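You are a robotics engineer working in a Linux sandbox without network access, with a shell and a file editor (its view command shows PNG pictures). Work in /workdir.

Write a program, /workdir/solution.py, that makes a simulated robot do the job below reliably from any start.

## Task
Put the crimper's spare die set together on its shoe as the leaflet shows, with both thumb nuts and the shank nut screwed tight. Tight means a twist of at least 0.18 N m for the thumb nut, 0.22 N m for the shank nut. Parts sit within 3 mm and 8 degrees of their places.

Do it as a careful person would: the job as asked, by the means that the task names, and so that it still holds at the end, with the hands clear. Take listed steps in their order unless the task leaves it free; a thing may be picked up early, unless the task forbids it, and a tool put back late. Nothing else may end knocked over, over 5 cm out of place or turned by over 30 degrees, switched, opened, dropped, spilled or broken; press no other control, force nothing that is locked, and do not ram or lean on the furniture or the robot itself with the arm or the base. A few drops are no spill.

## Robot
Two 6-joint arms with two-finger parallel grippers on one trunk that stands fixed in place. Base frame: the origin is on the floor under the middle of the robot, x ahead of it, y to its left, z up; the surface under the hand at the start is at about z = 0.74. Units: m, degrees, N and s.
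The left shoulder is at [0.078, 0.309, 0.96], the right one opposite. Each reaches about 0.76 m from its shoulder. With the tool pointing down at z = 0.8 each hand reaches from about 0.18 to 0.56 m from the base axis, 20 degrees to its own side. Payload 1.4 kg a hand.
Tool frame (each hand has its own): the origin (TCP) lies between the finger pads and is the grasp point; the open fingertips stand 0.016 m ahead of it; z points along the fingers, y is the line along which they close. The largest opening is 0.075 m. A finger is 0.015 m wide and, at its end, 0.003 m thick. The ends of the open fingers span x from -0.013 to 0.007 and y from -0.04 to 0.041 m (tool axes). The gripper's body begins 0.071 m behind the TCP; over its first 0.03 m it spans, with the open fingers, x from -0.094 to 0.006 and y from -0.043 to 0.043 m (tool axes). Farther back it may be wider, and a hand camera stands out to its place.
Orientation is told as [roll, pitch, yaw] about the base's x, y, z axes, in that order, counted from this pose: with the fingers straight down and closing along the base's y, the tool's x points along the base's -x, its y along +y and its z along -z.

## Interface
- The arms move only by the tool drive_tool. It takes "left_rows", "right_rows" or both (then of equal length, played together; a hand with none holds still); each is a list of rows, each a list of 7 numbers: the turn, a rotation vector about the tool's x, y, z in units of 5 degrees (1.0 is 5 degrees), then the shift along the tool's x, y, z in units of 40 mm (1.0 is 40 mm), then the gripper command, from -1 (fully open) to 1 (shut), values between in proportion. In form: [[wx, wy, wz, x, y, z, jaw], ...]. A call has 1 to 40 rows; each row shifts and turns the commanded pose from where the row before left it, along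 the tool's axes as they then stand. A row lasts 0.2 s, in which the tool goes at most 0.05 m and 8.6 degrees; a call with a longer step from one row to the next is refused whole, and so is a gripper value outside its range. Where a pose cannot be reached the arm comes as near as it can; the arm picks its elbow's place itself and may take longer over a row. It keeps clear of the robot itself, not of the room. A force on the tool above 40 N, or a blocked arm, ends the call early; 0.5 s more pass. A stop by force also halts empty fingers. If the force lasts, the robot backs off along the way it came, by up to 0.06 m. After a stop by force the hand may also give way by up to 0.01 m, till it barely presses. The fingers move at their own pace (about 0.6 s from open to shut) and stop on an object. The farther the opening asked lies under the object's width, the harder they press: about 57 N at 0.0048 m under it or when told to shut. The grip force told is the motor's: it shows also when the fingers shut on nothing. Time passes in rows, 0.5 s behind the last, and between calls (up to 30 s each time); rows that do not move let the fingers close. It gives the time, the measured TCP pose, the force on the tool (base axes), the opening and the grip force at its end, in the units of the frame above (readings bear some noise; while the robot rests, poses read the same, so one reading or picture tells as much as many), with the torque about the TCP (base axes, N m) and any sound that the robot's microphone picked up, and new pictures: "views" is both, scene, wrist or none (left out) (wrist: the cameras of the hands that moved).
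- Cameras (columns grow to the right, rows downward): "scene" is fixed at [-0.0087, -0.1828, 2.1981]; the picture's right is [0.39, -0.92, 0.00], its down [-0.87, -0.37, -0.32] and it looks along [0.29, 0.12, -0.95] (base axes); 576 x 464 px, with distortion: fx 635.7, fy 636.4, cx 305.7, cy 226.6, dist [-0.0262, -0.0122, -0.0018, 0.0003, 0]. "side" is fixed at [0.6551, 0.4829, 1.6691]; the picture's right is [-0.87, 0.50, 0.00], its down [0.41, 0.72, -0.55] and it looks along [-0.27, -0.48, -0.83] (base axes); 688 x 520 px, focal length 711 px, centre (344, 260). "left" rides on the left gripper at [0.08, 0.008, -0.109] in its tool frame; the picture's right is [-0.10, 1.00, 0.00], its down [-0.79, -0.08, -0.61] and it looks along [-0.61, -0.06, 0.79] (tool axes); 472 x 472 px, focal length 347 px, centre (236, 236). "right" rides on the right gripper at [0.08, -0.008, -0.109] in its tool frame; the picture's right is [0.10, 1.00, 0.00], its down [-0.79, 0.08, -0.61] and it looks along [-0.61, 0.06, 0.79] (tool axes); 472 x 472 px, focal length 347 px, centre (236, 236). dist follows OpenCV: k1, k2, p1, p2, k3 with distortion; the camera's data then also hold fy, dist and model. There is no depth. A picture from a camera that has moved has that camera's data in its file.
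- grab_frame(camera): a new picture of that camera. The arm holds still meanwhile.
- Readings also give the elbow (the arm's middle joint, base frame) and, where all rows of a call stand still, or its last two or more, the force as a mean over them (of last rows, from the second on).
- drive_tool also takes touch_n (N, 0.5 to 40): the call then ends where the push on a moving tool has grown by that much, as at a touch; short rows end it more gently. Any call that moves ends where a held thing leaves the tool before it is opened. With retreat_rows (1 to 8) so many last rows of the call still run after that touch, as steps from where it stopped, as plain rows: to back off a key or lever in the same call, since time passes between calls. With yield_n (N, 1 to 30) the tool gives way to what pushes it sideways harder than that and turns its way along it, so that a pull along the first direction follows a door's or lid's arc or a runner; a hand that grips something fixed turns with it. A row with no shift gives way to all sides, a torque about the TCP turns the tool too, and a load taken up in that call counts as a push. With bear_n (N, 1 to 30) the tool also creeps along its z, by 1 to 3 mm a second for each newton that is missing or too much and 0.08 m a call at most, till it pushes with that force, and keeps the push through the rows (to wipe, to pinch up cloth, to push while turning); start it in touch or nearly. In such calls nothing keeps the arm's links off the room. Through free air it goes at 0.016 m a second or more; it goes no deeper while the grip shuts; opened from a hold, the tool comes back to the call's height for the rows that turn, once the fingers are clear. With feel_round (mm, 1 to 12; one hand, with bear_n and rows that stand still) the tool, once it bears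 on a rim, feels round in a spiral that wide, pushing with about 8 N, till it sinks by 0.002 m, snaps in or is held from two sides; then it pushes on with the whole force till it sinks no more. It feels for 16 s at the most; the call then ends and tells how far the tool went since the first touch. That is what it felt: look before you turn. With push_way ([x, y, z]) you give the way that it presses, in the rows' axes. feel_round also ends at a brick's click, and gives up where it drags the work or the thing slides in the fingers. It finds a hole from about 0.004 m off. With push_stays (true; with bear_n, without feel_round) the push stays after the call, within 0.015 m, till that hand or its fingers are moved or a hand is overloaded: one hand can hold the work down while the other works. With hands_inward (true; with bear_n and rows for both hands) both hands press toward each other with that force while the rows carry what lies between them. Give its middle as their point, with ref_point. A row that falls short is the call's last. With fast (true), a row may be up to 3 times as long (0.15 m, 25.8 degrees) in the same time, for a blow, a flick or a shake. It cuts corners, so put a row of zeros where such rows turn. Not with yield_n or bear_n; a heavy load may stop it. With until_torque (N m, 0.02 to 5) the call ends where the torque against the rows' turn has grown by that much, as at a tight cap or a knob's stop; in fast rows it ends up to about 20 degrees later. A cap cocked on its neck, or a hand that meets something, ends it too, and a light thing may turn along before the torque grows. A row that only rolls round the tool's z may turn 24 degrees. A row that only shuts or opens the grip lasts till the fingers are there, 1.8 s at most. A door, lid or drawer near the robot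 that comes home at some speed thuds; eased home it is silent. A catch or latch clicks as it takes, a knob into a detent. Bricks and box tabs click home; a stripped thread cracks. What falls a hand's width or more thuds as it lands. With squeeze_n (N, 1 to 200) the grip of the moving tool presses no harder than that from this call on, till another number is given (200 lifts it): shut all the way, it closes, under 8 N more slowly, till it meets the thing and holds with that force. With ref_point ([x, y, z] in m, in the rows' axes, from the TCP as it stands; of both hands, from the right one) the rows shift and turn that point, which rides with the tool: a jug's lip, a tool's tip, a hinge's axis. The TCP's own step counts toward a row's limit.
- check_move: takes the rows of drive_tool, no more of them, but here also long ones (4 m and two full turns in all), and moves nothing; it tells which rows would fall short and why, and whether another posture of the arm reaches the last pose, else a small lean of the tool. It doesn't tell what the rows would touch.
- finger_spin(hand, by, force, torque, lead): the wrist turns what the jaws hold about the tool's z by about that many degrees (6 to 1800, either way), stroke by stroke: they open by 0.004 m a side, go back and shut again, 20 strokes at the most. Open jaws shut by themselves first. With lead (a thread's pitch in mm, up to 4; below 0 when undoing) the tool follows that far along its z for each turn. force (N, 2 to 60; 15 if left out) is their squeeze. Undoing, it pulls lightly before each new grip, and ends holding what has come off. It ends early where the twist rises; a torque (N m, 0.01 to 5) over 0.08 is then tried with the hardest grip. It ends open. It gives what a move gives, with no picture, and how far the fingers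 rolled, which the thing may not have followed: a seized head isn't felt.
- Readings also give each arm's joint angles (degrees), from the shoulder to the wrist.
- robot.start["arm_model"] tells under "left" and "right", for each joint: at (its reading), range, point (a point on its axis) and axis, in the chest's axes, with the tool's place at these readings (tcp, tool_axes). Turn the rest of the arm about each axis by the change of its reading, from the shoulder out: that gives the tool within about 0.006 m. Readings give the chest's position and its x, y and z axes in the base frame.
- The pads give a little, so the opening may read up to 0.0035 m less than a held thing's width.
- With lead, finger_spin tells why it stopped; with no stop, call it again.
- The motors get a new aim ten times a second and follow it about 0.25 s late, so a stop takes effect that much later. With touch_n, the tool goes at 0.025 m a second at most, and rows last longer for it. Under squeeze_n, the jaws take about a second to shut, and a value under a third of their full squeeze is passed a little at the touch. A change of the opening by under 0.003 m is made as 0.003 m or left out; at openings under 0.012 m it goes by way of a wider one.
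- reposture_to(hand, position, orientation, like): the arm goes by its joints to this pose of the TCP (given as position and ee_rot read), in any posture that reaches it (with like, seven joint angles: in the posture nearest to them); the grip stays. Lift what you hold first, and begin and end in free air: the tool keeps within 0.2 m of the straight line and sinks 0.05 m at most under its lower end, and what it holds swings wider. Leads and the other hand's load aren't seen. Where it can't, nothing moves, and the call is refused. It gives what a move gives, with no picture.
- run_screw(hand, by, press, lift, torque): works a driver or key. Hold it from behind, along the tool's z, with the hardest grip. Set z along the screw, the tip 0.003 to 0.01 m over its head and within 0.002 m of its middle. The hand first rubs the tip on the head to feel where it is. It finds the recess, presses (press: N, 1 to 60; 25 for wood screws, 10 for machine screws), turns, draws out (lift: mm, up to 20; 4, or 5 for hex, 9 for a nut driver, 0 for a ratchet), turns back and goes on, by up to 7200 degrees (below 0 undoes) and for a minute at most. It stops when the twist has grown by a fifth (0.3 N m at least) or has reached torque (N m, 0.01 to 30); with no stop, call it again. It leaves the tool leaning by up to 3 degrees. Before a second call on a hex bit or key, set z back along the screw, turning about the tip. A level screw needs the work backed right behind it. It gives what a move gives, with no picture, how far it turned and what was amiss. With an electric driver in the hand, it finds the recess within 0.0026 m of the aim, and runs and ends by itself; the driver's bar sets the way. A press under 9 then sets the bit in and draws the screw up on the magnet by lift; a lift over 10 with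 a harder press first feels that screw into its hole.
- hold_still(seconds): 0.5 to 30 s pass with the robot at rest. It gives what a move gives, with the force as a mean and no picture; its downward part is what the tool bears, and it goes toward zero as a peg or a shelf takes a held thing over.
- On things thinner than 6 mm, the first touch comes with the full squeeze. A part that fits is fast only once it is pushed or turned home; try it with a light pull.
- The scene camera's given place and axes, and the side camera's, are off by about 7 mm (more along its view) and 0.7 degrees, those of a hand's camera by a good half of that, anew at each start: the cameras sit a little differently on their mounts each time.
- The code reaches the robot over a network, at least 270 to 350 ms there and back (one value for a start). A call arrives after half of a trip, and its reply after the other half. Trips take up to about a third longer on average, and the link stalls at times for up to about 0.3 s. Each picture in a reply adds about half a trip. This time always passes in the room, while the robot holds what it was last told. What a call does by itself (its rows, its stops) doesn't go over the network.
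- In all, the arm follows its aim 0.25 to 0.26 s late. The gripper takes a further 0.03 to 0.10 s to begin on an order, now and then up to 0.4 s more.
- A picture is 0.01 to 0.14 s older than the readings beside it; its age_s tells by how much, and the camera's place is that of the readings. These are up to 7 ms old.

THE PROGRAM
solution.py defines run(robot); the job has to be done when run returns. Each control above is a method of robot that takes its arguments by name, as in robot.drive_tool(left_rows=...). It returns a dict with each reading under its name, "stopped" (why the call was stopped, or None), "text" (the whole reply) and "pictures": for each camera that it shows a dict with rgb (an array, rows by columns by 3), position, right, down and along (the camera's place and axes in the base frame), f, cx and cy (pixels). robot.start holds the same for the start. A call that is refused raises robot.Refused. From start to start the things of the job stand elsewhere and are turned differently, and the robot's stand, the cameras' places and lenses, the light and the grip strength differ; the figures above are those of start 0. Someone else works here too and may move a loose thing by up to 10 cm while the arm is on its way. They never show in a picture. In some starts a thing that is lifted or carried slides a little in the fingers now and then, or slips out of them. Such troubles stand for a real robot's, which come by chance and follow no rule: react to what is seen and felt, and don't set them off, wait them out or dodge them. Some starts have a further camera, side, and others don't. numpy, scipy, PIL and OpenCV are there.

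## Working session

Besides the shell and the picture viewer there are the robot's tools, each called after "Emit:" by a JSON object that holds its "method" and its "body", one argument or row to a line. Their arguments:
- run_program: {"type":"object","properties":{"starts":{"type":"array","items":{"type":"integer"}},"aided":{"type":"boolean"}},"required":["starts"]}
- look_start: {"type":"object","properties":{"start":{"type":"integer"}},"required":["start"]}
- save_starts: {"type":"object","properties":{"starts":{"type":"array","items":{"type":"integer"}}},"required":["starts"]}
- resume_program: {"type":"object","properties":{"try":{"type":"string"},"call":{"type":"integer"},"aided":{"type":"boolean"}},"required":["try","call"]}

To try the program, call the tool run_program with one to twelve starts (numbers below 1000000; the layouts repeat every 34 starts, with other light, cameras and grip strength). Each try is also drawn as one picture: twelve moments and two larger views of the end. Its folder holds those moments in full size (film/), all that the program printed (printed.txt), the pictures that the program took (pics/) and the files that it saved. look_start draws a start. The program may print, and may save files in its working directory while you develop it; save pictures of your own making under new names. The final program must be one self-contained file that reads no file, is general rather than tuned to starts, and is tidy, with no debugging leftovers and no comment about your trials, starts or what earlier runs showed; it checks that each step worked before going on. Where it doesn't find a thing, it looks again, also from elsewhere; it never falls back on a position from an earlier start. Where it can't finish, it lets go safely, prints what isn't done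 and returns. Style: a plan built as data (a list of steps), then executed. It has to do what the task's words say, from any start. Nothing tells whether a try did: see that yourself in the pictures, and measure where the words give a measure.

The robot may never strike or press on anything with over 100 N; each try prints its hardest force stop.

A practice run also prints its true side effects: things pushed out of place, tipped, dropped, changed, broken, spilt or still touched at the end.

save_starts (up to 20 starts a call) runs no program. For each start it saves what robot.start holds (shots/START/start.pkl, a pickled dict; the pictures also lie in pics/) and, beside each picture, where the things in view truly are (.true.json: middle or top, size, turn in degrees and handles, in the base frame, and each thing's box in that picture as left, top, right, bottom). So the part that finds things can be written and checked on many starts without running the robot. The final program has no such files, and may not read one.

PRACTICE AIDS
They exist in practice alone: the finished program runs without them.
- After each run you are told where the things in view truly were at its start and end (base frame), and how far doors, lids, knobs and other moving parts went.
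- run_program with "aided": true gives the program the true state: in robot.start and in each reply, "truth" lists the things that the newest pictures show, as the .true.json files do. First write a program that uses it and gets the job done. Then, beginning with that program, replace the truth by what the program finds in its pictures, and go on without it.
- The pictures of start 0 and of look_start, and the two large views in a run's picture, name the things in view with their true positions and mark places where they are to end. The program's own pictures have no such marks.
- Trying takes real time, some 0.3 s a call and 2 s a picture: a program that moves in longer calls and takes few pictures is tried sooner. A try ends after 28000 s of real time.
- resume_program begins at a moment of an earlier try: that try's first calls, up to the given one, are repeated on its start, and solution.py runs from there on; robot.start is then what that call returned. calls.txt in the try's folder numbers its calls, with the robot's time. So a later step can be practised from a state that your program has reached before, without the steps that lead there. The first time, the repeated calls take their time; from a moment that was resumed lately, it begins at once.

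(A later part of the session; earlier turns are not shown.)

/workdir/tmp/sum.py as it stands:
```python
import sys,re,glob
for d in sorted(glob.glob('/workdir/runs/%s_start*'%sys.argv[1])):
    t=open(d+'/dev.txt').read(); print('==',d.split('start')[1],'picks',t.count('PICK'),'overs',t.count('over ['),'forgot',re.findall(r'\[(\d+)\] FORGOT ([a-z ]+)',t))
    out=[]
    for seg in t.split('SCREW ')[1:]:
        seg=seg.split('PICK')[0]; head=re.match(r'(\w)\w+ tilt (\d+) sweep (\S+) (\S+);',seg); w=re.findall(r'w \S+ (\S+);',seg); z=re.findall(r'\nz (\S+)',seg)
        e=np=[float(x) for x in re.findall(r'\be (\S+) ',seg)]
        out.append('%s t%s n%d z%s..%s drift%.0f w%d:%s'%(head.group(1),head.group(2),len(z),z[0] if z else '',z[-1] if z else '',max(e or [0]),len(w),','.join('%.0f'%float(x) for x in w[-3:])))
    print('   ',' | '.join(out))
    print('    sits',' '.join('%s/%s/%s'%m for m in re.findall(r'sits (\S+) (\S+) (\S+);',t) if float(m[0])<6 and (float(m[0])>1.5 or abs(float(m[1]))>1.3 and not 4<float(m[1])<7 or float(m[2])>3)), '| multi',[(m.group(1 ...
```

Emit:
{"method": "run_program", "body": {
  "starts": [193,194,197,198,199,201,203,205,206,207,209,212]
}}

```text
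start 193: the program ran to its end; ended at 45 s after 17 calls; force stops 0; side effects: none; picture: runs/037_start193/film.png
truly, at the start (base frame, m): die block middle [0.461, -0.388, 0.751], turned -23.0 degrees; die clamp middle [0.552, -0.415, 0.745], turned 154.0 degrees; guide pillar middle [0.387, 0.326, 0.794], turned -74.0 degrees; die spring middle [0.383, 0.131, 0.762], turned -47.0 degrees; die clamp middle [0.299, -0.142, 0.745], turned 33.0 degrees; guide pillar middle [0.412, 0.24, 0.794], turned -74.0 degrees; die spring middle [0.511, 0.355, 0.762], turned -47.0 degrees; strip stop pin middle [0.506, 0.139, 0.753], turned 50.0 degrees; punch plate middle [0.339, -0.374, 0.755], turned -72.0 degrees; curling punch middle [0.527, 0.255, 0.763], turned -49.0 degrees; thumb nut middle [0.346, 0.045, 0.747], turned -61.0 degrees; thumb nut middle [0.359, -0.04, 0.747], turned 51.0 degrees; shank nut middle [0.366, -0.175, 0.765], turned 54.0 degrees; pin holder middle [0.361, 0.272, 0.754], turned -74.0 degrees; die parts board middle [0.422, -0.245, 0.744], turned -90.0 degrees; plate rest middle [0.567, -0.245, 0.747], turned -90.0 degrees
truly, at the end (base frame, m): die block middle [0.461, -0.388, 0.751], turned -23.0 degrees; die clamp middle [0.552, -0.415, 0.745], turned 154.0 degrees; guide pillar middle [0.387, 0.326, 0.794], turned -74.0 degrees; die spring middle [0.383, 0.131, 0.762], turned -47.0 degrees; die clamp middle [0.299, -0.142, 0.745], turned 33.0 degrees; guide pillar middle [0.412, 0.24, 0.794], turned -74.0 degrees; die spring middle [0.511, 0.355, 0.762], turned -47.0 degrees; strip stop pin middle [0.506, 0.139, 0.753], turned 50.0 degrees; punch plate middle [0.339, -0.374, 0.755], turned -72.0 degrees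; curling punch middle [0.527, 0.255, 0.763], turned -49.0 degrees; thumb nut middle [0.346, 0.045, 0.747], turned -61.0 degrees; thumb nut middle [0.359, -0.04, 0.747], turned 51.0 degrees; shank nut middle [0.366, -0.175, 0.765], turned 54.0 degrees; pin holder middle [0.361, 0.272, 0.754], turned -74.0 degrees
[14] Stopped, because the shoe is not to be seen.  Not done: die block in its pocket; clamp on the left stud; clamp on the right stud; thumb nut tight on the left stud; thumb nut tight on the right stud; stop pin in the front hole; pillar in the left hole; pillar in the right hole; spring over the left pillar; spring over the right pillar; punch plate on the pillars; punch through the boss; shank nut tight on the boss.
cpu 9

start 194: the program ran to its end; ended at 1979 s after 889 calls; force stops 0; side effects: none; picture: runs/037_start194/film.png
truly, at the start (base frame, m): die block middle [0.45, -0.444, 0.759], turned 92.0 degrees; die clamp middle [0.37, -0.158, 0.745], turned 76.0 degrees; guide pillar middle [0.409, 0.195, 0.794], turned -99.0 degrees; die spring middle [0.629, 0.268, 0.762], turned -150.0 degrees; die clamp middle [0.352, -0.543, 0.745], turned 40.0 degrees; guide pillar middle [0.395, 0.106, 0.794], turned -99.0 degrees; die spring middle [0.328, -0.004, 0.762], turned 98.0 degrees; strip stop pin middle [0.328, -0.131, 0.753], turned 104.0 degrees; punch plate middle [0.621, -0.41, 0.762], turned -28.0 degrees; curling punch middle [0.526, 0.202, 0.763], turned 17.0 degrees; thumb nut middle [0.574, -0.166, 0.747], turned 138.0 degrees; thumb nut middle [0.321, -0.072, 0.747], turned -30.0 degrees; shank nut middle [0.303, -0.331, 0.757], turned -157.0 degrees; die parts board middle [0.422, -0.345, 0.744], turned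 -90.0 degrees; pin holder middle [0.362, 0.157, 0.754], turned -99.0 degrees; plate rest middle [0.577, -0.36, 0.747], turned -93.0 degrees
truly, at the end (base frame, m): die block middle [0.487, -0.08, 0.769], turned 90.0 degrees; die clamp middle [0.487, -0.049, 0.769], turned 90.0 degrees; guide pillar middle [0.486, -0.156, 0.79], turned -134.0 degrees; die spring middle [0.486, -0.156, 0.786], turned 173.0 degrees; die clamp middle [0.486, -0.111, 0.769], turned 90.0 degrees; guide pillar middle [0.488, -0.004, 0.79], turned -124.0 degrees; die spring middle [0.488, -0.004, 0.786], turned 95.0 degrees; strip stop pin middle [0.45, -0.08, 0.764], turned 74.0 degrees; punch plate middle [0.487, -0.08, 0.819], turned 88.0 degrees; curling punch middle [0.487, -0.08, 0.815], turned -6.0 degrees; thumb nut middle [0.487, -0.049, 0.781], turned -164.0 degrees; thumb nut middle [0.487, -0.111, 0.781], turned -152.0 degrees; shank nut middle [0.487, -0.08, 0.843], turned 114.0 degrees; die parts board middle [0.422, -0.345, 0.744], turned -90.0 degrees
cpu 320

start 197: the program ran to its end; ended at 4674 s after 1369 calls; force stops 1, the hardest at 40 N; side effects: none; picture: runs/037_start197/film.png
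truly, at the start (base frame, m): die block middle [0.324, -0.391, 0.757], turned -77.0 degrees; die clamp middle [0.562, -0.506, 0.745], turned 75.0 degrees; guide pillar middle [0.51, 0.272, 0.794], turned -111.0 degrees; die spring middle [0.587, 0.038, 0.762], turned 68.0 degrees; die clamp middle [0.383, -0.23, 0.753], turned 113.0 degrees; guide pillar middle [0.479, 0.187, 0.794], turned -111.0 degrees; die spring middle [0.329, -0.022, 0.762], turned -95.0 degrees; strip stop pin middle [0.416, 0.076, 0.753], turned 73.0 degrees; punch plate middle [0.632, -0.342, 0.761], turned -40.0 degrees; curling punch middle [0.684, 0.348, 0.763], turned -121.0 degrees; thumb nut middle [0.358, 0.043, 0.747], turned 15.0 degrees; thumb nut middle [0.333, -0.111, 0.747], turned -6.0 degrees; shank nut middle [0.529, -0.157, 0.757], turned -168.0 degrees; pin holder middle [0.457, 0.243, 0.754], turned -111.0 degrees; die parts board middle [0.39, -0.286, 0.744], turned -103.0 degrees; plate rest middle [0.574, -0.295, 0.747], turned -80.0 degrees
truly, at the end (base frame, m): die block middle [0.487, -0.03, 0.769], turned -90.0 degrees; die clamp middle [0.487, -0.061, 0.769], turned -90.0 degrees; guide pillar middle [0.487, -0.106, 0.789], turned -150.0 degrees; die spring middle [0.487, 0.045, 0.786], turned 33.0 degrees; die clamp middle [0.487, 0.001, 0.769], turned -91.0 degrees; guide pillar middle [0.487, 0.045, 0.79], turned -124.0 degrees; die spring middle [0.486, -0.107, 0.786], turned -85.0 degrees; strip stop pin middle [0.45, -0.03, 0.764], turned 104.0 degrees; punch plate middle [0.487, -0.031, 0.819], turned 90.0 degrees; curling punch middle [0.717, 0.384, 0.746], turned -179.0 degrees; thumb nut middle [0.487, -0.061, 0.781], turned -127.0 degrees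; shank nut middle [0.529, -0.157, 0.757], turned -167.0 degrees
[386] thumb nut tight on the right stud: the thumb nut is not where it was
[807] punch plate on the pillars: the punch plate does not go in
[827] punch plate on the pillars: the punch plate is not where it was
[866] punch through the boss: the punch is not where it was
[993] punch through the boss: no way to take the punch to its place
[1030] punch through the boss: no way to take the punch to its place
[1067] punch through the boss: no way to take the punch to its place
[1108] punch through the boss: the punch is not where it was
[1124] punch through the boss: no way to take the punch to its place
[1165] punch through the boss: no way to take the punch to its place
[1204] punch through the boss: no way to take the punch to its place
[1243] punch through the boss: no way to take the punch to its place
[1282] punch through the boss: no way to take the punch to its place
[1323] punch through the boss: no way to take the punch to its place
[1366] punch through the boss: no way to take the punch to its place
[1366] Stopped, because no way to take the punch to its place.  Not done: punch through the boss; shank nut tight on the boss.
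cpu 2219

start 198: the program ran to its end; ended at 1471 s after 504 calls; force stops 0; side effects: none; picture: runs/037_start198/film.png
truly, at the start (base frame, m): die block middle [0.249, -0.316, 0.751], turned -73.0 degrees; die clamp middle [0.538, -0.289, 0.745], turned 57.0 degrees; guide pillar middle [0.521, 0.388, 0.794], turned -86.0 degrees; die spring middle [0.531, 0.068, 0.762], turned -175.0 degrees; die clamp middle [0.438, -0.193, 0.753], turned 18.0 degrees; guide pillar middle [0.528, 0.298, 0.794], turned -86.0 degrees; die spring middle [0.262, 0.285, 0.762], turned -31.0 degrees; strip stop pin middle [0.364, -0.01, 0.753], turned -7.0 degrees; punch plate middle [0.537, -0.066, 0.759], turned -92.0 degrees; curling punch middle [0.551, 0.221, 0.763], turned 7.0 degrees; thumb nut middle [0.313, -0.05, 0.747], turned -77.0 degrees; thumb nut middle [0.339, -0.207, 0.755], turned -10.0 degrees; shank nut middle [0.279, 0.005, 0.757], turned -3.0 degrees; pin holder middle [0.485, 0.34, 0.754], turned -86.0 degrees; die parts board middle [0.372, -0.195, 0.744], turned -90.0 degrees; plate rest middle [0.528, -0.169, 0.747], turned -97.0 degrees
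truly, at the end (base frame, m): die block middle [0.437, 0.071, 0.769], turned -90.0 degrees; die clamp middle [0.437, 0.039, 0.769], turned 87.0 degrees; guide pillar middle [0.521, 0.388, 0.794], turned -86.0 degrees; die spring middle [0.531, 0.068, 0.762], turned -175.0 degrees; die clamp middle [0.436, 0.101, 0.769], turned 90.0 degrees; guide pillar middle [0.528, 0.298, 0.794], turned -86.0 degrees; die spring middle [0.262, 0.285, 0.762], turned -31.0 degrees; strip stop pin middle [0.364, -0.01, 0.753], turned -7.0 degrees; punch plate middle [0.537, -0.066, 0.759], turned -92.0 degrees; curling punch middle [0.551, 0.221, 0.763], turned 7.0 degrees; thumb nut middle [0.437, 0.101, 0.781], turned -110.0 degrees; thumb nut middle [0.427, 0.043, 0.786], turned -138.0 degrees; shank nut middle [0.279, 0.005, 0.757], turned -3.0 degrees
[501] Stopped, because the thumb nut is not to be found.  Not done: thumb nut tight on the right stud; stop pin in the front hole; pillar in the left hole; pillar in the right hole; spring over the left pillar; spring over the right pillar; punch plate on the pillars; punch through the boss; shank nut tight on the boss.
cpu 552

start 199: the program ran to its end; ended at 2010 s after 894 calls; force stops 0; side effects: none; picture: runs/037_start199/film.png
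truly, at the start (base frame, m): die block middle [0.342, -0.045, 0.751], turned -156.0 degrees; die clamp middle [0.429, -0.217, 0.753], turned -79.0 degrees; guide pillar middle [0.395, 0.278, 0.794], turned -97.0 degrees; die spring middle [0.475, 0.401, 0.762], turned -138.0 degrees; die clamp middle [0.262, -0.365, 0.745], turned -132.0 degrees; guide pillar middle [0.384, 0.188, 0.794], turned -97.0 degrees; die spring middle [0.487, 0.229, 0.762], turned 52.0 degrees; strip stop pin middle [0.625, 0.287, 0.753], turned -139.0 degrees; punch plate middle [0.276, -0.028, 0.75], turned -92.0 degrees; curling punch middle [0.338, 0.102, 0.763], turned 145.0 degrees; thumb nut middle [0.351, 0.057, 0.747], turned -9.0 degrees; thumb nut middle [0.535, 0.016, 0.747], turned -5.0 degrees; shank nut middle [0.272, -0.158, 0.757], turned 87.0 degrees; pin holder middle [0.35, 0.238, 0.754], turned -97.0 degrees; die parts board middle [0.372, -0.245, 0.744], turned -90.0 degrees; plate rest middle [0.517, -0.245, 0.747], turned -90.0 degrees
truly, at the end (base frame, m): die block middle [0.437, 0.02, 0.769], turned -90.0 degrees; die clamp middle [0.437, 0.051, 0.769], turned -90.0 degrees; guide pillar middle [0.436, -0.056, 0.79], turned -101.0 degrees; die spring middle [0.436, -0.056, 0.786], turned 163.0 degrees; die clamp middle [0.437, -0.011, 0.769], turned -90.0 degrees; guide pillar middle [0.438, 0.096, 0.79], turned -102.0 degrees; die spring middle [0.438, 0.096, 0.786], turned -18.0 degrees; strip stop pin middle [0.4, 0.02, 0.764], turned -140.0 degrees; punch plate middle [0.437, 0.02, 0.819], turned -92.0 degrees; curling punch middle [0.437, 0.021, 0.815], turned 156.0 degrees; thumb nut middle [0.437, 0.051, 0.781], turned -14.0 degrees; thumb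 nut middle [0.437, -0.011, 0.781], turned -61.0 degrees; shank nut middle [0.437, 0.02, 0.843], turned 44.0 degrees
cpu 327

start 201: the program ran to its end; ended at 2135 s after 938 calls; force stops 0; side effects: none; picture: runs/037_start201/film.png
truly, at the start (base frame, m): die block middle [0.355, -0.352, 0.751], turned -75.0 degrees; die clamp middle [0.292, -0.153, 0.745], turned -7.0 degrees; guide pillar middle [0.54, 0.378, 0.794], turned -88.0 degrees; die spring middle [0.34, 0.103, 0.762], turned -175.0 degrees; die clamp middle [0.576, 0.022, 0.745], turned -31.0 degrees; guide pillar middle [0.542, 0.288, 0.794], turned -88.0 degrees; die spring middle [0.295, 0.323, 0.762], turned -16.0 degrees; strip stop pin middle [0.355, 0.038, 0.753], turned 134.0 degrees; punch plate middle [0.512, -0.371, 0.758], turned -121.0 degrees; curling punch middle [0.709, 0.348, 0.763], turned 178.0 degrees; thumb nut middle [0.667, -0.214, 0.747], turned -133.0 degrees; thumb nut middle [0.372, -0.195, 0.755], turned 101.0 degrees; shank nut middle [0.324, -0.083, 0.757], turned -180.0 degrees; die parts board middle [0.422, -0.195, 0.744], turned -90.0 degrees; pin holder middle [0.501, 0.332, 0.754], turned -88.0 degrees; plate rest middle [0.551, -0.247, 0.747], turned -98.0 degrees
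truly, at the end (base frame, m): die block middle [0.487, 0.071, 0.769], turned 90.0 degrees; die clamp middle [0.487, 0.039, 0.769], turned -90.0 degrees; guide pillar middle [0.486, -0.005, 0.79], turned -124.0 degrees; die spring middle [0.487, 0.147, 0.786], turned 172.0 degrees; die clamp middle [0.486, 0.102, 0.769], turned -90.0 degrees; guide pillar middle [0.487, 0.147, 0.79], turned -101.0 degrees; die spring middle [0.486, -0.005, 0.786], turned 59.0 degrees; strip stop pin middle [0.45, 0.07, 0.764], turned 169.0 degrees; punch plate middle [0.487, 0.071, 0.819], turned -91.0 degrees; curling punch middle [0.487, 0.071, 0.815], turned 150.0 degrees; thumb nut middle [0.487, 0.039, 0.781], turned -87.0 degrees; thumb nut middle [0.487, 0.101, 0.781], turned 85.0 degrees; shank nut middle [0.487, 0.071, 0.843], turned 92.0 degrees
[808] shank nut tight on the boss: the left arm stopped: stopped in row 5 (left hand): the held thing left the tool; the commanded pose is now the measured one
cpu 415

start 203: the program ran to its end; ended at 2469 s after 1061 calls; force stops 0; side effects: none; picture: runs/037_start203/film.png
truly, at the start (base frame, m): die block middle [0.346, -0.327, 0.751], turned -132.0 degrees; die clamp middle [0.478, -0.405, 0.751], turned 179.0 degrees; guide pillar middle [0.517, 0.316, 0.794], turned -76.0 degrees; die spring middle [0.449, 0.08, 0.762], turned -72.0 degrees; die clamp middle [0.59, -0.468, 0.745], turned -41.0 degrees; guide pillar middle [0.538, 0.229, 0.794], turned -76.0 degrees; die spring middle [0.757, 0.319, 0.762], turned 66.0 degrees; strip stop pin middle [0.403, -0.156, 0.753], turned -78.0 degrees; punch plate middle [0.591, -0.272, 0.764], turned 94.0 degrees; curling punch middle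 [0.613, 0.213, 0.763], turned 5.0 degrees; thumb nut middle [0.471, -0.145, 0.747], turned 160.0 degrees; thumb nut middle [0.44, 0.018, 0.747], turned -159.0 degrees; shank nut middle [0.358, -0.163, 0.757], turned 35.0 degrees; die parts board middle [0.472, -0.295, 0.744], turned -90.0 degrees; pin holder middle [0.489, 0.263, 0.754], turned -76.0 degrees; plate rest middle [0.616, -0.283, 0.747], turned -78.0 degrees
truly, at the end (base frame, m): die block middle [0.537, -0.03, 0.769], turned -90.0 degrees; die clamp middle [0.536, 0.001, 0.769], turned -90.0 degrees; guide pillar middle [0.536, -0.106, 0.79], turned -146.0 degrees; die spring middle [0.538, 0.046, 0.786], turned -48.0 degrees; die clamp middle [0.537, -0.061, 0.769], turned 90.0 degrees; guide pillar middle [0.538, 0.046, 0.79], turned -92.0 degrees; die spring middle [0.536, -0.106, 0.786], turned 26.0 degrees; strip stop pin middle [0.5, -0.03, 0.764], turned -80.0 degrees; punch plate middle [0.537, -0.029, 0.819], turned 88.0 degrees; curling punch middle [0.537, -0.029, 0.815], turned -43.0 degrees; thumb nut middle [0.537, -0.061, 0.781], turned -176.0 degrees; thumb nut middle [0.537, 0.001, 0.781], turned -179.0 degrees; shank nut middle [0.537, -0.029, 0.843], turned -160.0 degrees
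[128] clamp on the left stud: the right arm stopped: stopped in row 5 (right hand): the held thing left the tool; the commanded pose is now the measured one
[760] spring over the left pillar: the left arm stopped: stopped in row 5 (left hand): the held thing left the tool; the commanded pose is now the measured one
cpu 533

start 205: the program ran to its end; ended at 1898 s after 855 calls; force stops 0; side effects: none; picture: runs/037_start205/film.png
truly, at the start (base frame, m): die block middle [0.408, -0.36, 0.751], turned 138.0 degrees; die clamp middle [0.252, -0.157, 0.745], turned 3.0 degrees; guide pillar middle [0.49, 0.362, 0.794], turned -82.0 degrees; die spring middle [0.504, 0.094, 0.762], turned -118.0 degrees; die clamp middle [0.436, -0.186, 0.753], turned 109.0 degrees; guide pillar middle [0.503, 0.273, 0.794], turned -82.0 degrees; die spring middle [0.247, 0.114, 0.762], turned 81.0 degrees; strip stop pin middle [0.491, 0.006, 0.753], turned -15.0 degrees; punch plate middle [0.317, -0.01, 0.754], turned 140.0 degrees; curling punch middle [0.365, 0.441, 0.763], turned -167.0 degrees; thumb nut middle [0.318, 0.133, 0.747], turned -153.0 degrees; thumb nut middle [0.365, -0.202, 0.755], turned -43.0 degrees; shank nut middle [0.289, -0.16, 0.757], turned -178.0 degrees; die parts board middle [0.381, -0.178, 0.744], turned -90.0 degrees; plate rest middle [0.517, -0.195, 0.747], turned -90.0 degrees; pin holder middle [0.457, 0.312, 0.754], turned -82.0 degrees
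truly, at the end (base frame, m): die block middle [0.437, 0.07, 0.769], turned 90.0 degrees; die clamp middle [0.437, 0.039, 0.769], turned 90.0 degrees; guide pillar middle [0.436, -0.006, 0.79], turned -135.0 degrees; die spring middle [0.438, 0.146, 0.786], turned 168.0 degrees; die clamp middle [0.436, 0.1, 0.769], turned -90.0 degrees; guide pillar middle [0.438, 0.146, 0.79], turned -88.0 degrees; die spring middle [0.436, -0.006, 0.786], turned 47.0 degrees; strip stop pin middle [0.4, 0.07, 0.764], turned -7.0 degrees; punch plate middle [0.437, 0.071, 0.819], turned 88.0 degrees; curling punch middle [0.437, 0.071, 0.815], turned 118.0 degrees; thumb nut middle [0.437, 0.101, 0.781], turned 142.0 degrees; thumb nut middle [0.437, 0.039, 0.781], turned 89.0 degrees; shank nut middle [0.437, 0.071, 0.843], turned 151.0 degrees
cpu 259

start 206: the program ran to its end; ended at 2654 s after 1142 calls; force stops 0; side effects: none; picture: runs/037_start206/film.png
truly, at the start (base frame, m): die block middle [0.41, -0.247, 0.751], turned 178.0 degrees; die clamp middle [0.674, 0.091, 0.745], turned 154.0 degrees; guide pillar middle [0.675, 0.269, 0.794], turned -95.0 degrees; die spring middle [0.425, 0.346, 0.762], turned 29.0 degrees; die clamp middle [0.422, -0.44, 0.745], turned -97.0 degrees; guide pillar middle [0.667, 0.18, 0.794], turned -95.0 degrees; die spring middle [0.441, 0.166, 0.762], turned -1.0 degrees; strip stop pin middle [0.562, 0.35, 0.753], turned -54.0 degrees; punch plate middle [0.691, -0.053, 0.75], turned -85.0 degrees; curling punch middle [0.436, 0.059, 0.763], turned 64.0 degrees; thumb nut middle [0.584, -0.316, 0.755], turned 16.0 degrees; thumb nut middle [0.652, -0.182, 0.747], turned -100.0 degrees; shank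 nut middle [0.554, -0.452, 0.757], turned 35.0 degrees; die parts board middle [0.53, -0.302, 0.744], turned -92.0 degrees; pin holder middle [0.631, 0.228, 0.754], turned -95.0 degrees
truly, at the end (base frame, m): die block middle [0.587, -0.03, 0.769], turned 90.0 degrees; die clamp middle [0.587, 0.001, 0.769], turned 89.0 degrees; guide pillar middle [0.586, -0.106, 0.79], turned -124.0 degrees; die spring middle [0.586, -0.106, 0.786], turned -20.0 degrees; die clamp middle [0.586, -0.062, 0.769], turned 90.0 degrees; guide pillar middle [0.588, 0.046, 0.79], turned -118.0 degrees; die spring middle [0.588, 0.046, 0.786], turned 30.0 degrees; strip stop pin middle [0.55, -0.03, 0.764], turned -62.0 degrees; punch plate middle [0.587, -0.029, 0.819], turned -91.0 degrees; curling punch middle [0.586, -0.029, 0.815], turned 26.0 degrees; thumb nut middle [0.587, -0.061, 0.781], turned 69.0 degrees; thumb nut middle [0.587, 0.001, 0.781], turned -66.0 degrees; shank nut middle [0.587, -0.029, 0.843], turned 86.0 degrees
[530] thumb nut tight on the right stud: the thumb nut is not on its thread
cpu 529

start 207: the program ran to its end; ended at 2340 s after 1054 calls; force stops 0; side effects: none; picture: runs/037_start207/film.png
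truly, at the start (base frame, m): die block middle [0.347, -0.258, 0.751], turned 4.0 degrees; die clamp middle [0.536, -0.143, 0.753], turned -137.0 degrees; guide pillar middle [0.589, 0.288, 0.794], turned -86.0 degrees; die spring middle [0.469, 0.369, 0.762], turned -127.0 degrees; die clamp middle [0.456, -0.209, 0.753], turned 66.0 degrees; guide pillar middle [0.595, 0.198, 0.794], turned -86.0 degrees; die spring middle [0.338, 0.262, 0.762], turned 93.0 degrees; strip stop pin middle [0.396, 0.159, 0.753], turned -113.0 degrees; punch plate middle [0.617, -0.239, 0.764], turned -90.0 degrees; curling punch middle [0.439, 0.087, 0.763], turned 91.0 degrees; thumb nut middle [0.74, -0.256, 0.747], turned 115.0 degrees; thumb nut middle [0.36, -0.041, 0.747], turned -10.0 degrees; shank nut middle [0.397, -0.356, 0.757], turned -39.0 degrees; pin holder middle [0.552, 0.24, 0.754], turned -86.0 degrees; die parts board middle [0.482, -0.245, 0.744], turned -84.0 degrees
truly, at the end (base frame, m): die block middle [0.537, 0.021, 0.769], turned -90.0 degrees; die clamp middle [0.536, 0.051, 0.769], turned -90.0 degrees; guide pillar middle [0.536, -0.056, 0.79], turned -123.0 degrees; die spring middle [0.536, -0.056, 0.786], turned -124.0 degrees; die clamp middle [0.536, -0.011, 0.769], turned 90.0 degrees; guide pillar middle [0.538, 0.096, 0.79], turned -102.0 degrees; die spring middle [0.538, 0.096, 0.786], turned -163.0 degrees; strip stop pin middle [0.5, 0.02, 0.764], turned -103.0 degrees; punch plate middle [0.537, 0.02, 0.819], turned -92.0 degrees; curling punch middle [0.537, 0.02, 0.815], turned 92.0 degrees; thumb nut middle [0.537, -0.011, 0.781], turned 173.0 degrees; thumb nut middle [0.537, 0.051, 0.781], turned -4.0 degrees; shank nut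 middle [0.537, 0.02, 0.843], turned -162.0 degrees
[397] thumb nut tight on the right stud: the thumb nut is not where it was
cpu 449

start 209: the program ran to its end; ended at 2572 s after 1126 calls; force stops 0; side effects: none; picture: runs/037_start209/film.png
truly, at the start (base frame, m): die block middle [0.512, -0.22, 0.759], turned -19.0 degrees; die clamp middle [0.439, 0.044, 0.745], turned 96.0 degrees; guide pillar middle [0.589, 0.392, 0.794], turned -80.0 degrees; die spring middle [0.501, 0.138, 0.762], turned 82.0 degrees; die clamp middle [0.395, -0.138, 0.75], turned 95.0 degrees; guide pillar middle [0.605, 0.304, 0.794], turned -80.0 degrees; die spring middle [0.446, 0.416, 0.762], turned -10.0 degrees; strip stop pin middle [0.681, 0.42, 0.753], turned 146.0 degrees; punch plate middle [0.69, -0.332, 0.76], turned -62.0 degrees; curling punch middle [0.427, 0.177, 0.763], turned 99.0 degrees; thumb nut middle [0.414, -0.321, 0.747], turned 165.0 degrees; thumb nut middle [0.716, -0.087, 0.747], turned 178.0 degrees; shank nut middle [0.492, -0.342, 0.757], turned 135.0 degrees; die parts board middle [0.48, -0.175, 0.744], turned -86.0 degrees; pin holder middle [0.558, 0.341, 0.754], turned -80.0 degrees
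truly, at the end (base frame, m): die block middle [0.587, 0.07, 0.769], turned -90.0 degrees; die clamp middle [0.586, 0.101, 0.769], turned -90.0 degrees; guide pillar middle [0.586, -0.006, 0.79], turned -119.0 degrees; die spring middle [0.588, 0.146, 0.786], turned 33.0 degrees; die clamp middle [0.587, 0.039, 0.769], turned -90.0 degrees; guide pillar middle [0.587, 0.146, 0.789], turned -102.0 degrees; die spring middle [0.586, -0.006, 0.786], turned -11.0 degrees; strip stop pin middle [0.55, 0.07, 0.764], turned 115.0 degrees; punch plate middle [0.586, 0.07, 0.819], turned -91.0 degrees; curling punch middle [0.586, 0.07, 0.815], turned 61.0 degrees; thumb nut middle [0.587, 0.039, 0.781], turned -72.0 degrees; thumb nut middle [0.587, 0.101, 0.781], turned -178.0 degrees; shank nut middle [0.586, 0.07, 0.843], turned 136.0 degrees
[136] clamp on the left stud: the left arm stopped: stopped in row 13 (left hand): the held thing left the tool; the commanded pose is now the measured one
cpu 512

start 212: the program ran to its end; ended at 2238 s after 992 calls; force stops 0; side effects: none; picture: runs/037_start212/film.png
truly, at the start (base frame, m): die block middle [0.284, -0.272, 0.757], turned 111.0 degrees; die clamp middle [0.28, -0.152, 0.745], turned -160.0 degrees; guide pillar middle [0.536, 0.275, 0.794], turned -87.0 degrees; die spring middle [0.514, 0.04, 0.762], turned 20.0 degrees; die clamp middle [0.398, -0.497, 0.745], turned 40.0 degrees; guide pillar middle [0.541, 0.185, 0.794], turned -87.0 degrees; die spring middle [0.34, -0.004, 0.762], turned 127.0 degrees; strip stop pin middle [0.502, -0.005, 0.747], turned -76.0 degrees; punch plate middle [0.518, -0.185, 0.757], turned -102.0 degrees; curling punch middle [0.43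, 0.175, 0.763], turned -173.0 degrees; thumb nut middle [0.567, -0.447, 0.747], turned 8.0 degrees; thumb nut middle [0.278, -0.425, 0.747], turned 117.0 degrees; shank nut middle [0.35, -0.113, 0.757], turned -100.0 degrees; die parts board middle [0.372, -0.345, 0.744], turned -90.0 degrees; plate rest middle [0.535, -0.322, 0.747], turned -89.0 degrees; pin holder middle [0.499, 0.227, 0.754], turned -87.0 degrees
truly, at the end (base frame, m): die block middle [0.437, -0.08, 0.769], turned 90.0 degrees; die clamp middle [0.437, -0.049, 0.769], turned -89.0 degrees; guide pillar middle [0.436, -0.156, 0.79], turned -123.0 degrees; die spring middle [0.438, -0.004, 0.786], turned -12.0 degrees; die clamp middle [0.436, -0.111, 0.769], turned 90.0 degrees; guide pillar middle [0.438, -0.004, 0.79], turned -123.0 degrees; die spring middle [0.436, -0.156, 0.786], turned 94.0 degrees; strip stop pin middle [0.4, -0.08, 0.764], turned -92.0 degrees; punch plate middle [0.437, -0.08, 0.819], turned -92.0 degrees; curling punch middle [0.437, -0.08, 0.815], turned 143.0 degrees; thumb nut middle [0.437, -0.111, 0.781], turned 99.0 degrees; thumb nut middle [0.437, -0.049, 0.781], turned -159.0 degrees; shank nut middle [0.437, -0.08, 0.843], turned -62.0 degrees; die parts board middle [0.372, -0.345, 0.744], turned -90.0 degrees
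[830] shank nut tight on the boss: the left arm stopped: out of reach
[837] shank nut tight on the boss: the left arm stopped: out of reach
cpu 596
```

```bash
cd /workdir && cp -r parts tmp/parts_037 2>/dev/null; python tmp/sum.py 037; cat runs/037_start193/dev.txt; ls runs/037_start193 runs/037_start193/pics; cat tmp/ov.py tmp/lg.py
```

```text
== 193 picks 0 overs 0 forgot []
    
    sits  | multi []
== 194 picks 14 overs 15 forgot []
    r t10 n15 z5.5..-0.4 drift2 w12:21,33,37 | r t0 n15 z5.7..0.6 drift2 w5:26,32,37 | r t10 n8 z5.4..1.4 drift2 w19:43,46,56
    sits 0.2/2.1/0.4 | multi [('clamp', 2)]
== 197 picks 14 overs 16 forgot [('38', 'carton'), ('386', 'thumb nut'), ('614', 'carton'), ('827', 'punch plate'), ('866', 'punch'), ('927', 'holder'), ('1108', 'punch')]
    l t30 n16 z5.9..-0.3 drift3 w8:24,33,36 | r t10 n15 z5.9..0.5 drift2 w4:29,37,39
    sits 0.2/1.5/0.6 0.2/2.0/1.0 | multi [('punch plate', 4)]
== 198 picks 6 overs 6 forgot [('354', 'thumb nut')]
    l t0 n15 z5.7..-0.4 drift2 w13:30,35,38
    sits  | multi []
== 199 picks 13 overs 16 forgot []
    l t0 n15 z5.4..-0.3 drift3 w6:29,35,38 | l t10 n15 z6.1..1.1 drift2 w3:21,30,40 | l t10 n8 z4.4..-0.0 drift2 w19:39,46,50
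    sits 0.5/1.7/0.4 0.8/2.1/0.1 | multi [('clamp', 2), ('clamp', 3)]
== 201 picks 16 overs 15 forgot []
    l t10 n15 z6.1..0.1 drift2 w8:31,33,40 | l t10 n15 z5.8..0.4 drift2 w3:24,32,35 | l t10 n8 z4.9..0.4 drift3 w16:41,43,52
    sits  | multi []
== 203 picks 16 overs 14 forgot []
    l t40 n22 z5.9..-0.2 drift3 w5:32,33,45 | r t30 n19 z6.1..-0.0 drift3 w7:29,35,41 | r t40 n11 z5.4..1.9 drift2 w3:22,48,55
    sits 0.0/1.4/0.6 2.6/1.8/0.7 | multi []
== 205 picks 13 overs 14 forgot []
    l t0 n15 z5.8..-0.2 drift3 w7:29,37,40 | l t10 n15 z5.8..0.3 drift2 w3:22,36,38 | l t10 n9 z4.9..0.6 drift2 w18:37,47,48
    sits  | multi [('clamp', 2)]
== 206 picks 16 overs 18 forgot [('101', 'punch'), ('530', 'thumb nut')]
    l t50 n24 z6.0..0.0 drift4 w8:27,34,38 | r t40 n6 z5.8..4.4 drift2 w0: | r t40 n15 z4.3..-0.0 drift4 w14:24,37,42 | r t50 n12 z5.2..1.6 drift4 w8:40,44,47
    sits 5.3/0.7/1.4 0.9/1.6/0.9 | multi []
== 207 picks 15 overs 15 forgot []
    l t30 n18 z5.9..-0.3 drift3 w13:23,37,48 | l t40 n22 z5.9..-0.2 drift3 w8:32,32,63 | l t40 n14 z5.4..1.3 drift3 w13:39,45,49
    sits 0.3/1.7/1.1 | multi [('clamp', 2)]
== 209 picks 18 overs 17 forgot [('163', 'thumb nut')]
    l t40 n21 z5.7..-0.4 drift2 w10:24,41,49 | l t40 n22 z5.8..-0.5 drift3 w12:30,34,37 | l t50 n14 z5.2..0.7 drift3 w17:41,44,51
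    sits  | multi []
== 212 picks 20 overs 18 forgot [('93', 'shank nut')]
    r t0 n15 z5.0..0.3 drift3 w8:30,32,37 | r t0 n15 z5.8..1.3 drift3 w11:30,35,39 | r t0 n8 z4.6..0.8 drift1 w18:39,46,46
    sits 0.5/1.4/0.3 | multi []

[14] Stopped, because the shoe is not to be seen.  Not done: die block in its pocket; clamp on the left stud; clamp on the right stud; thumb nut tight on the left stud; thumb nut tight on the right stud; stop pin in the front hole; pillar in the left hole; pillar in the right hole; spring over the left pillar; spring over the right pillar; punch plate on the pillars; punch through the boss; shank nut tight on the boss.
runs/037_start193:
calls.txt
dev.txt
film
film.png
log.pkl
pics
printed.txt
solution.py

runs/037_start193/pics:
000_left.json
000_left.png
000_right.json
000_right.png
000_scene.json
000_scene.png
000_side.json
000_side.png
006_scene.json
006_scene.png
008_left.json
008_left.png
011_left.json
011_left.png
015_right.json
015_right.png
018_right.json
018_right.png
"""montage of cropped overlays: args run_start:call ... ; -b x0,y0,x1,y1 crop (in 944 px), -c cols, -s scale; call -> nearest earlier overlay"""
import sys,glob,cv2,numpy as np
a=sys.argv[1:]; opt={'-b':'250,330,730,810','-c':'4','-s':'1'}; items=[]
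while a:
    x=a.pop(0)
    if x in opt: opt[x]=a.pop(0)
    else:
        run,calls=x.split(':')
        for c in calls.split(','): items.append((run,int(c)))
x0,y0,x1,y1=map(int,opt['-b'].split(',')); ims=[]
for run,c in items:
    fs=[f for f in sorted(glob.glob('/workdir/runs/%s_start%s/ov_*.jpg'%tuple(run.split('_')))) if int(f[-8:-4])<=c]
    im=cv2.imread(fs[-1])[y0:y1,x0:x1]; s=float(opt['-s']); im=cv2.resize(im,(int((x1-x0)*s),int((y1-y0)*s)),interpolation=cv2.INTER_AREA)
    cv2.putText(im,run+' '+fs[-1][-8:-4],(4,16),0,.55,(0,255,255),2); ims.append(im)
n=int(opt['-c']); ims+=[ims[0]*0]*(-len(ims)%n)
cv2.imwrite('/workdir/tmp/m.png',np.vstack([np.hstack(ims[i:i+n]) for i in range(0,len(ims),n)]))
import sys,re,glob
d=glob.glob('/workdir/runs/%s_start%s'%tuple(sys.argv[1].split('_')))[0]
t=open(d+'/dev.txt').read(); t=re.sub(r"\n   !! call \d+ \w+  \{'stops so far[^}]*\}\n",'',t); t=re.sub(r'\n+','\n',t); t=re.sub(r'\[ +','[',t); t=re.sub(r' +',' ',t)
t=re.sub(r'; the commanded pose[ a-z]*','',t).replace('(the readings are from after the stop)','')
t=re.sub(r"\n !! call (\d+) drive_tool stopped in row (\d+) \(\w+ hand\): the torque grew[^\n]*\n",r' T\2 ',t)
t=re.sub(r'; ([wu]) -?[\d.]+ (-?\d+)\.\d',r' \1\2',t)
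a,b=(int(sys.argv[2]),int(sys.argv[3])) if len(sys.argv)>3 else (0,10**9); w=int(sys.argv[4]) if len(sys.argv)>4 else 400; n=0
skip=sys.argv[5] if len(sys.argv)>5 else None
for l in t.split('\n'):
    m=re.match(r'\[(\d+)\]| !! call (\d+)',l)
    if m: n=int(m.group(1) or m.group(2))
    if a<=n<=b and not (skip and re.match(skip,l)): print(l[:w])
```

```bash
cd /workdir && python - <<'E'
import cv2,numpy as np
d='runs/037_start193/pics/'
ims=[cv2.imread(d+f) for f in ['006_scene.png','008_left.png','011_left.png','015_right.png','018_right.png','000_side.png']]
ims=[cv2.resize(i,(576,464)) for i in ims]
cv2.imwrite('tmp/m.png',np.vstack([np.hstack(ims[:3]),np.hstack(ims[3:])]))
E
```

```text
(no output)
```

View /workdir/tmp/m.png

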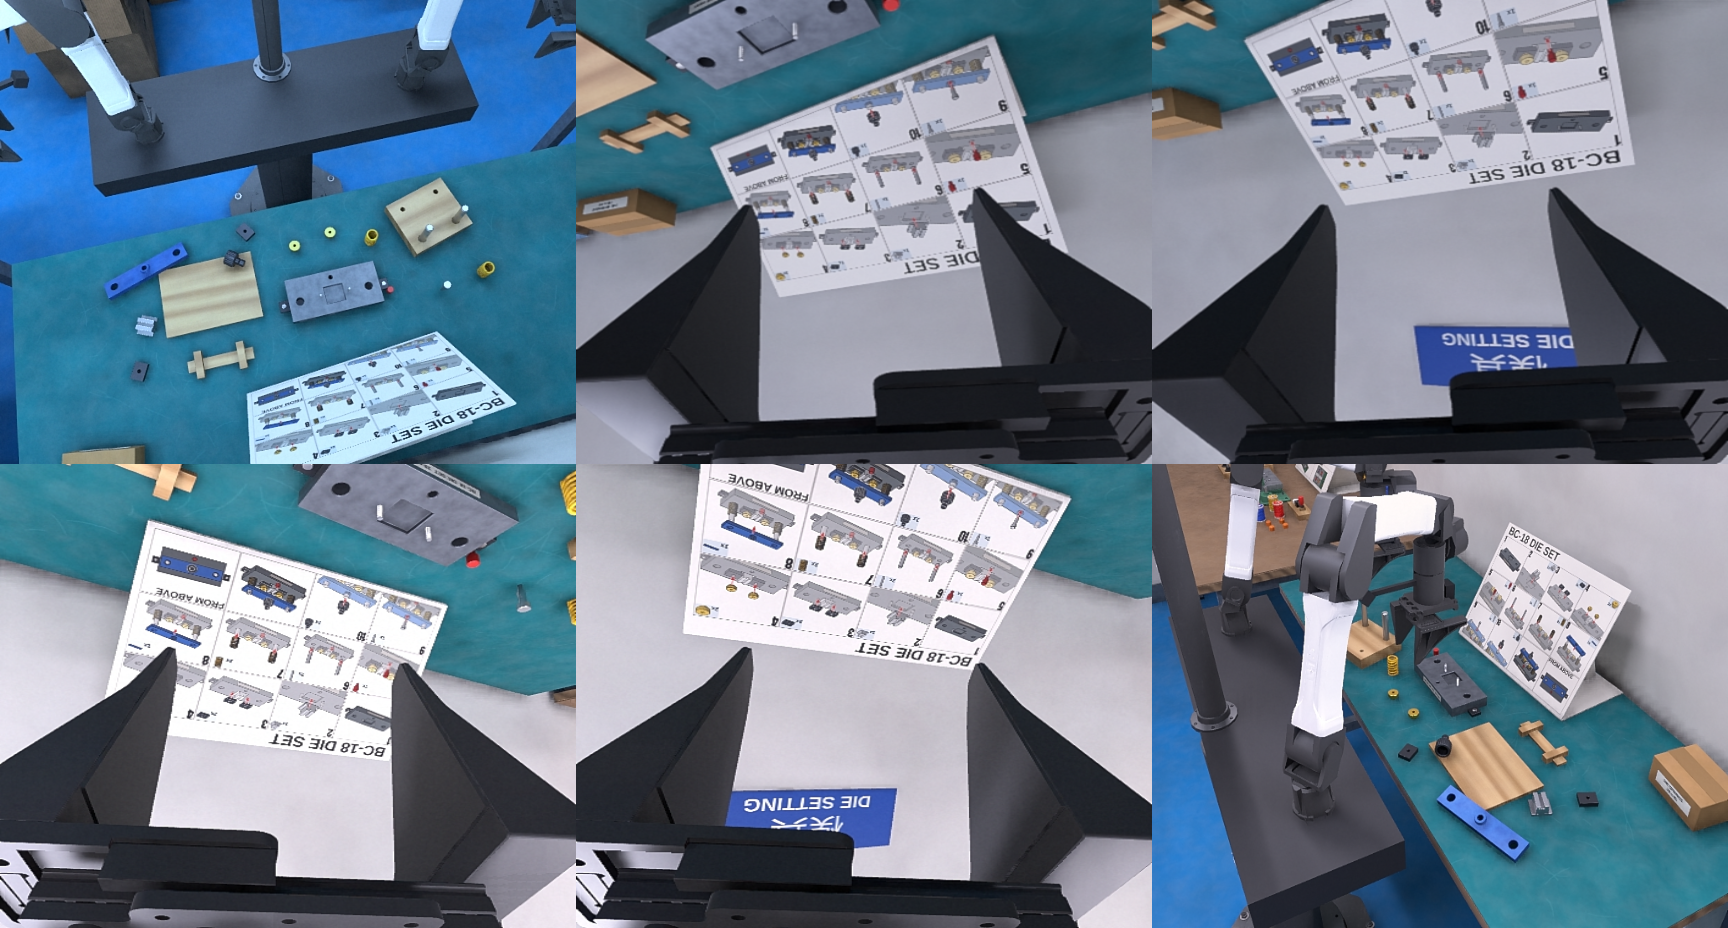

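```bash
cd /workdir && ls shots | wc -l; ls shots | tr '\n' ' '; ls shots/$(ls shots | head -1) shots/$(ls shots | head -1)/pics; cat shots/$(ls shots | head -1)/pics/000_scene.true.json | head -c 1500; echo; ls tmp/*.py | tr '\n' ' '; cat runs/037_start193/pics/006_scene.json
```

```text
34
0 1 10 11 12 13 14 15 16 17 18 19 2 20 21 22 23 24 25 26 27 28 29 3 30 31 32 33 4 5 6 7 8 9 shots/0:
pics
start.pkl

shots/0/pics:
000_left.json
000_left.png
000_left.true.json
000_right.json
000_right.png
000_right.true.json
000_scene.json
000_scene.png
000_scene.true.json
000_side.json
000_side.png
000_side.true.json
{"time_s": 0.0, "things": [{"name": "die block", "centre": [0.33, -0.025, 0.751], "size": [0.04, 0.036, 0.023], "yaw": -141.0, "tilt": 0, "foot_top_z": [0.74, 0.763], "box": [298, 271, 317, 291]}, {"name": "die clamp", "centre": [0.293, -0.155, 0.745], "size": [0.036, 0.028, 0.01], "yaw": 105.0, "tilt": 0, "foot_top_z": [0.74, 0.75], "box": [344, 310, 361, 325]}, {"name": "guide pillar", "centre": [0.374, 0.202, 0.794], "size": [0.016, 0.016, 0.093], "yaw": -85.0, "tilt": 0, "foot_top_z": [0.748, 0.841], "box": [222, 212, 232, 228]}, {"name": "die spring", "centre": [0.651, 0.165, 0.762], "size": [0.027, 0.025, 0.045], "yaw": 100.0, "tilt": 0, "foot_top_z": [0.74, 0.785], "box": [285, 128, 296, 145]}, {"name": "die clamp", "centre": [0.252, -0.231, 0.745], "size": [0.036, 0.028, 0.01], "yaw": -107.0, "tilt": 0, "foot_top_z": [0.74, 0.75], "box": [366, 337, 377, 355]}, {"name": "guide pillar", "centre": [0.381, 0.112, 0.794], "size": [0.016, 0.016, 0.093], "yaw": -85.0, "tilt": 0, "foot_top_z": [0.748, 0.841], "box": [258, 224, 268, 240]}, {"name": "die spring", "centre": [0.455, 0.068, 0.762], "size": [0.027, 0.025, 0.045], "yaw": 119.0, "tilt": 0, "foot_top_z": [0.74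, 0.785], "box": [287, 210, 299, 226]}, {"name": "strip stop pin", "centre": [0.434, 0.267, 0.753], "size": [0.014, 0.014, 0.027], "yaw": 73.0, "tilt": 0, "foot_top_z": [0.74, 0.767], "box": [213, 191, 219, 199]}, {"name": "punch plate", "centre": [0.528, -0.388, 0.763], "size": [0.192, 0.04, 0.02], "yaw": 100.0,
tmp/b1.py tmp/b2.py tmp/b3.py tmp/c1.py tmp/c2.py tmp/c3.py tmp/col2.py tmp/crop.py tmp/d1.py tmp/d10.py tmp/d11.py tmp/d2.py tmp/d3.py tmp/d4.py tmp/d5.py tmp/d6.py tmp/d7.py tmp/d8.py tmp/d9.py tmp/e1.py tmp/e2.py tmp/e3.py tmp/ed.py tmp/f1.py tmp/f2.py tmp/f3.py tmp/fr.py tmp/fr2.py tmp/g1.py tmp/g2.py tmp/g3.py tmp/h1.py tmp/h2.py tmp/h3.py tmp/k.py tmp/lg.py tmp/mont.py tmp/ov.py tmp/p1.py tmp/p2.py tmp/p3.py tmp/p4.py tmp/p5.py tmp/s1.py tmp/s2.py tmp/s3.py tmp/s4.py tmp/sum.py tmp/t1.py tmp/tab.py tmp/top.py tmp/w1.py tmp/w2.py tmp/z.py {"position": [0.6963, -0.0759, 1.7808], "right": [0.217, 0.9762, 0.0], "down": [0.9188, -0.2042, -0.3377], "along": [-0.3296, 0.0733, -0.9413], "f": 483.5, "cx": 305.7, "cy": 226.6, "fy": 484.0, "dist": [-0.0262, -0.0122, -0.0018, 0.0003, 0], "model": "radial", "age_s": 0.02}
```

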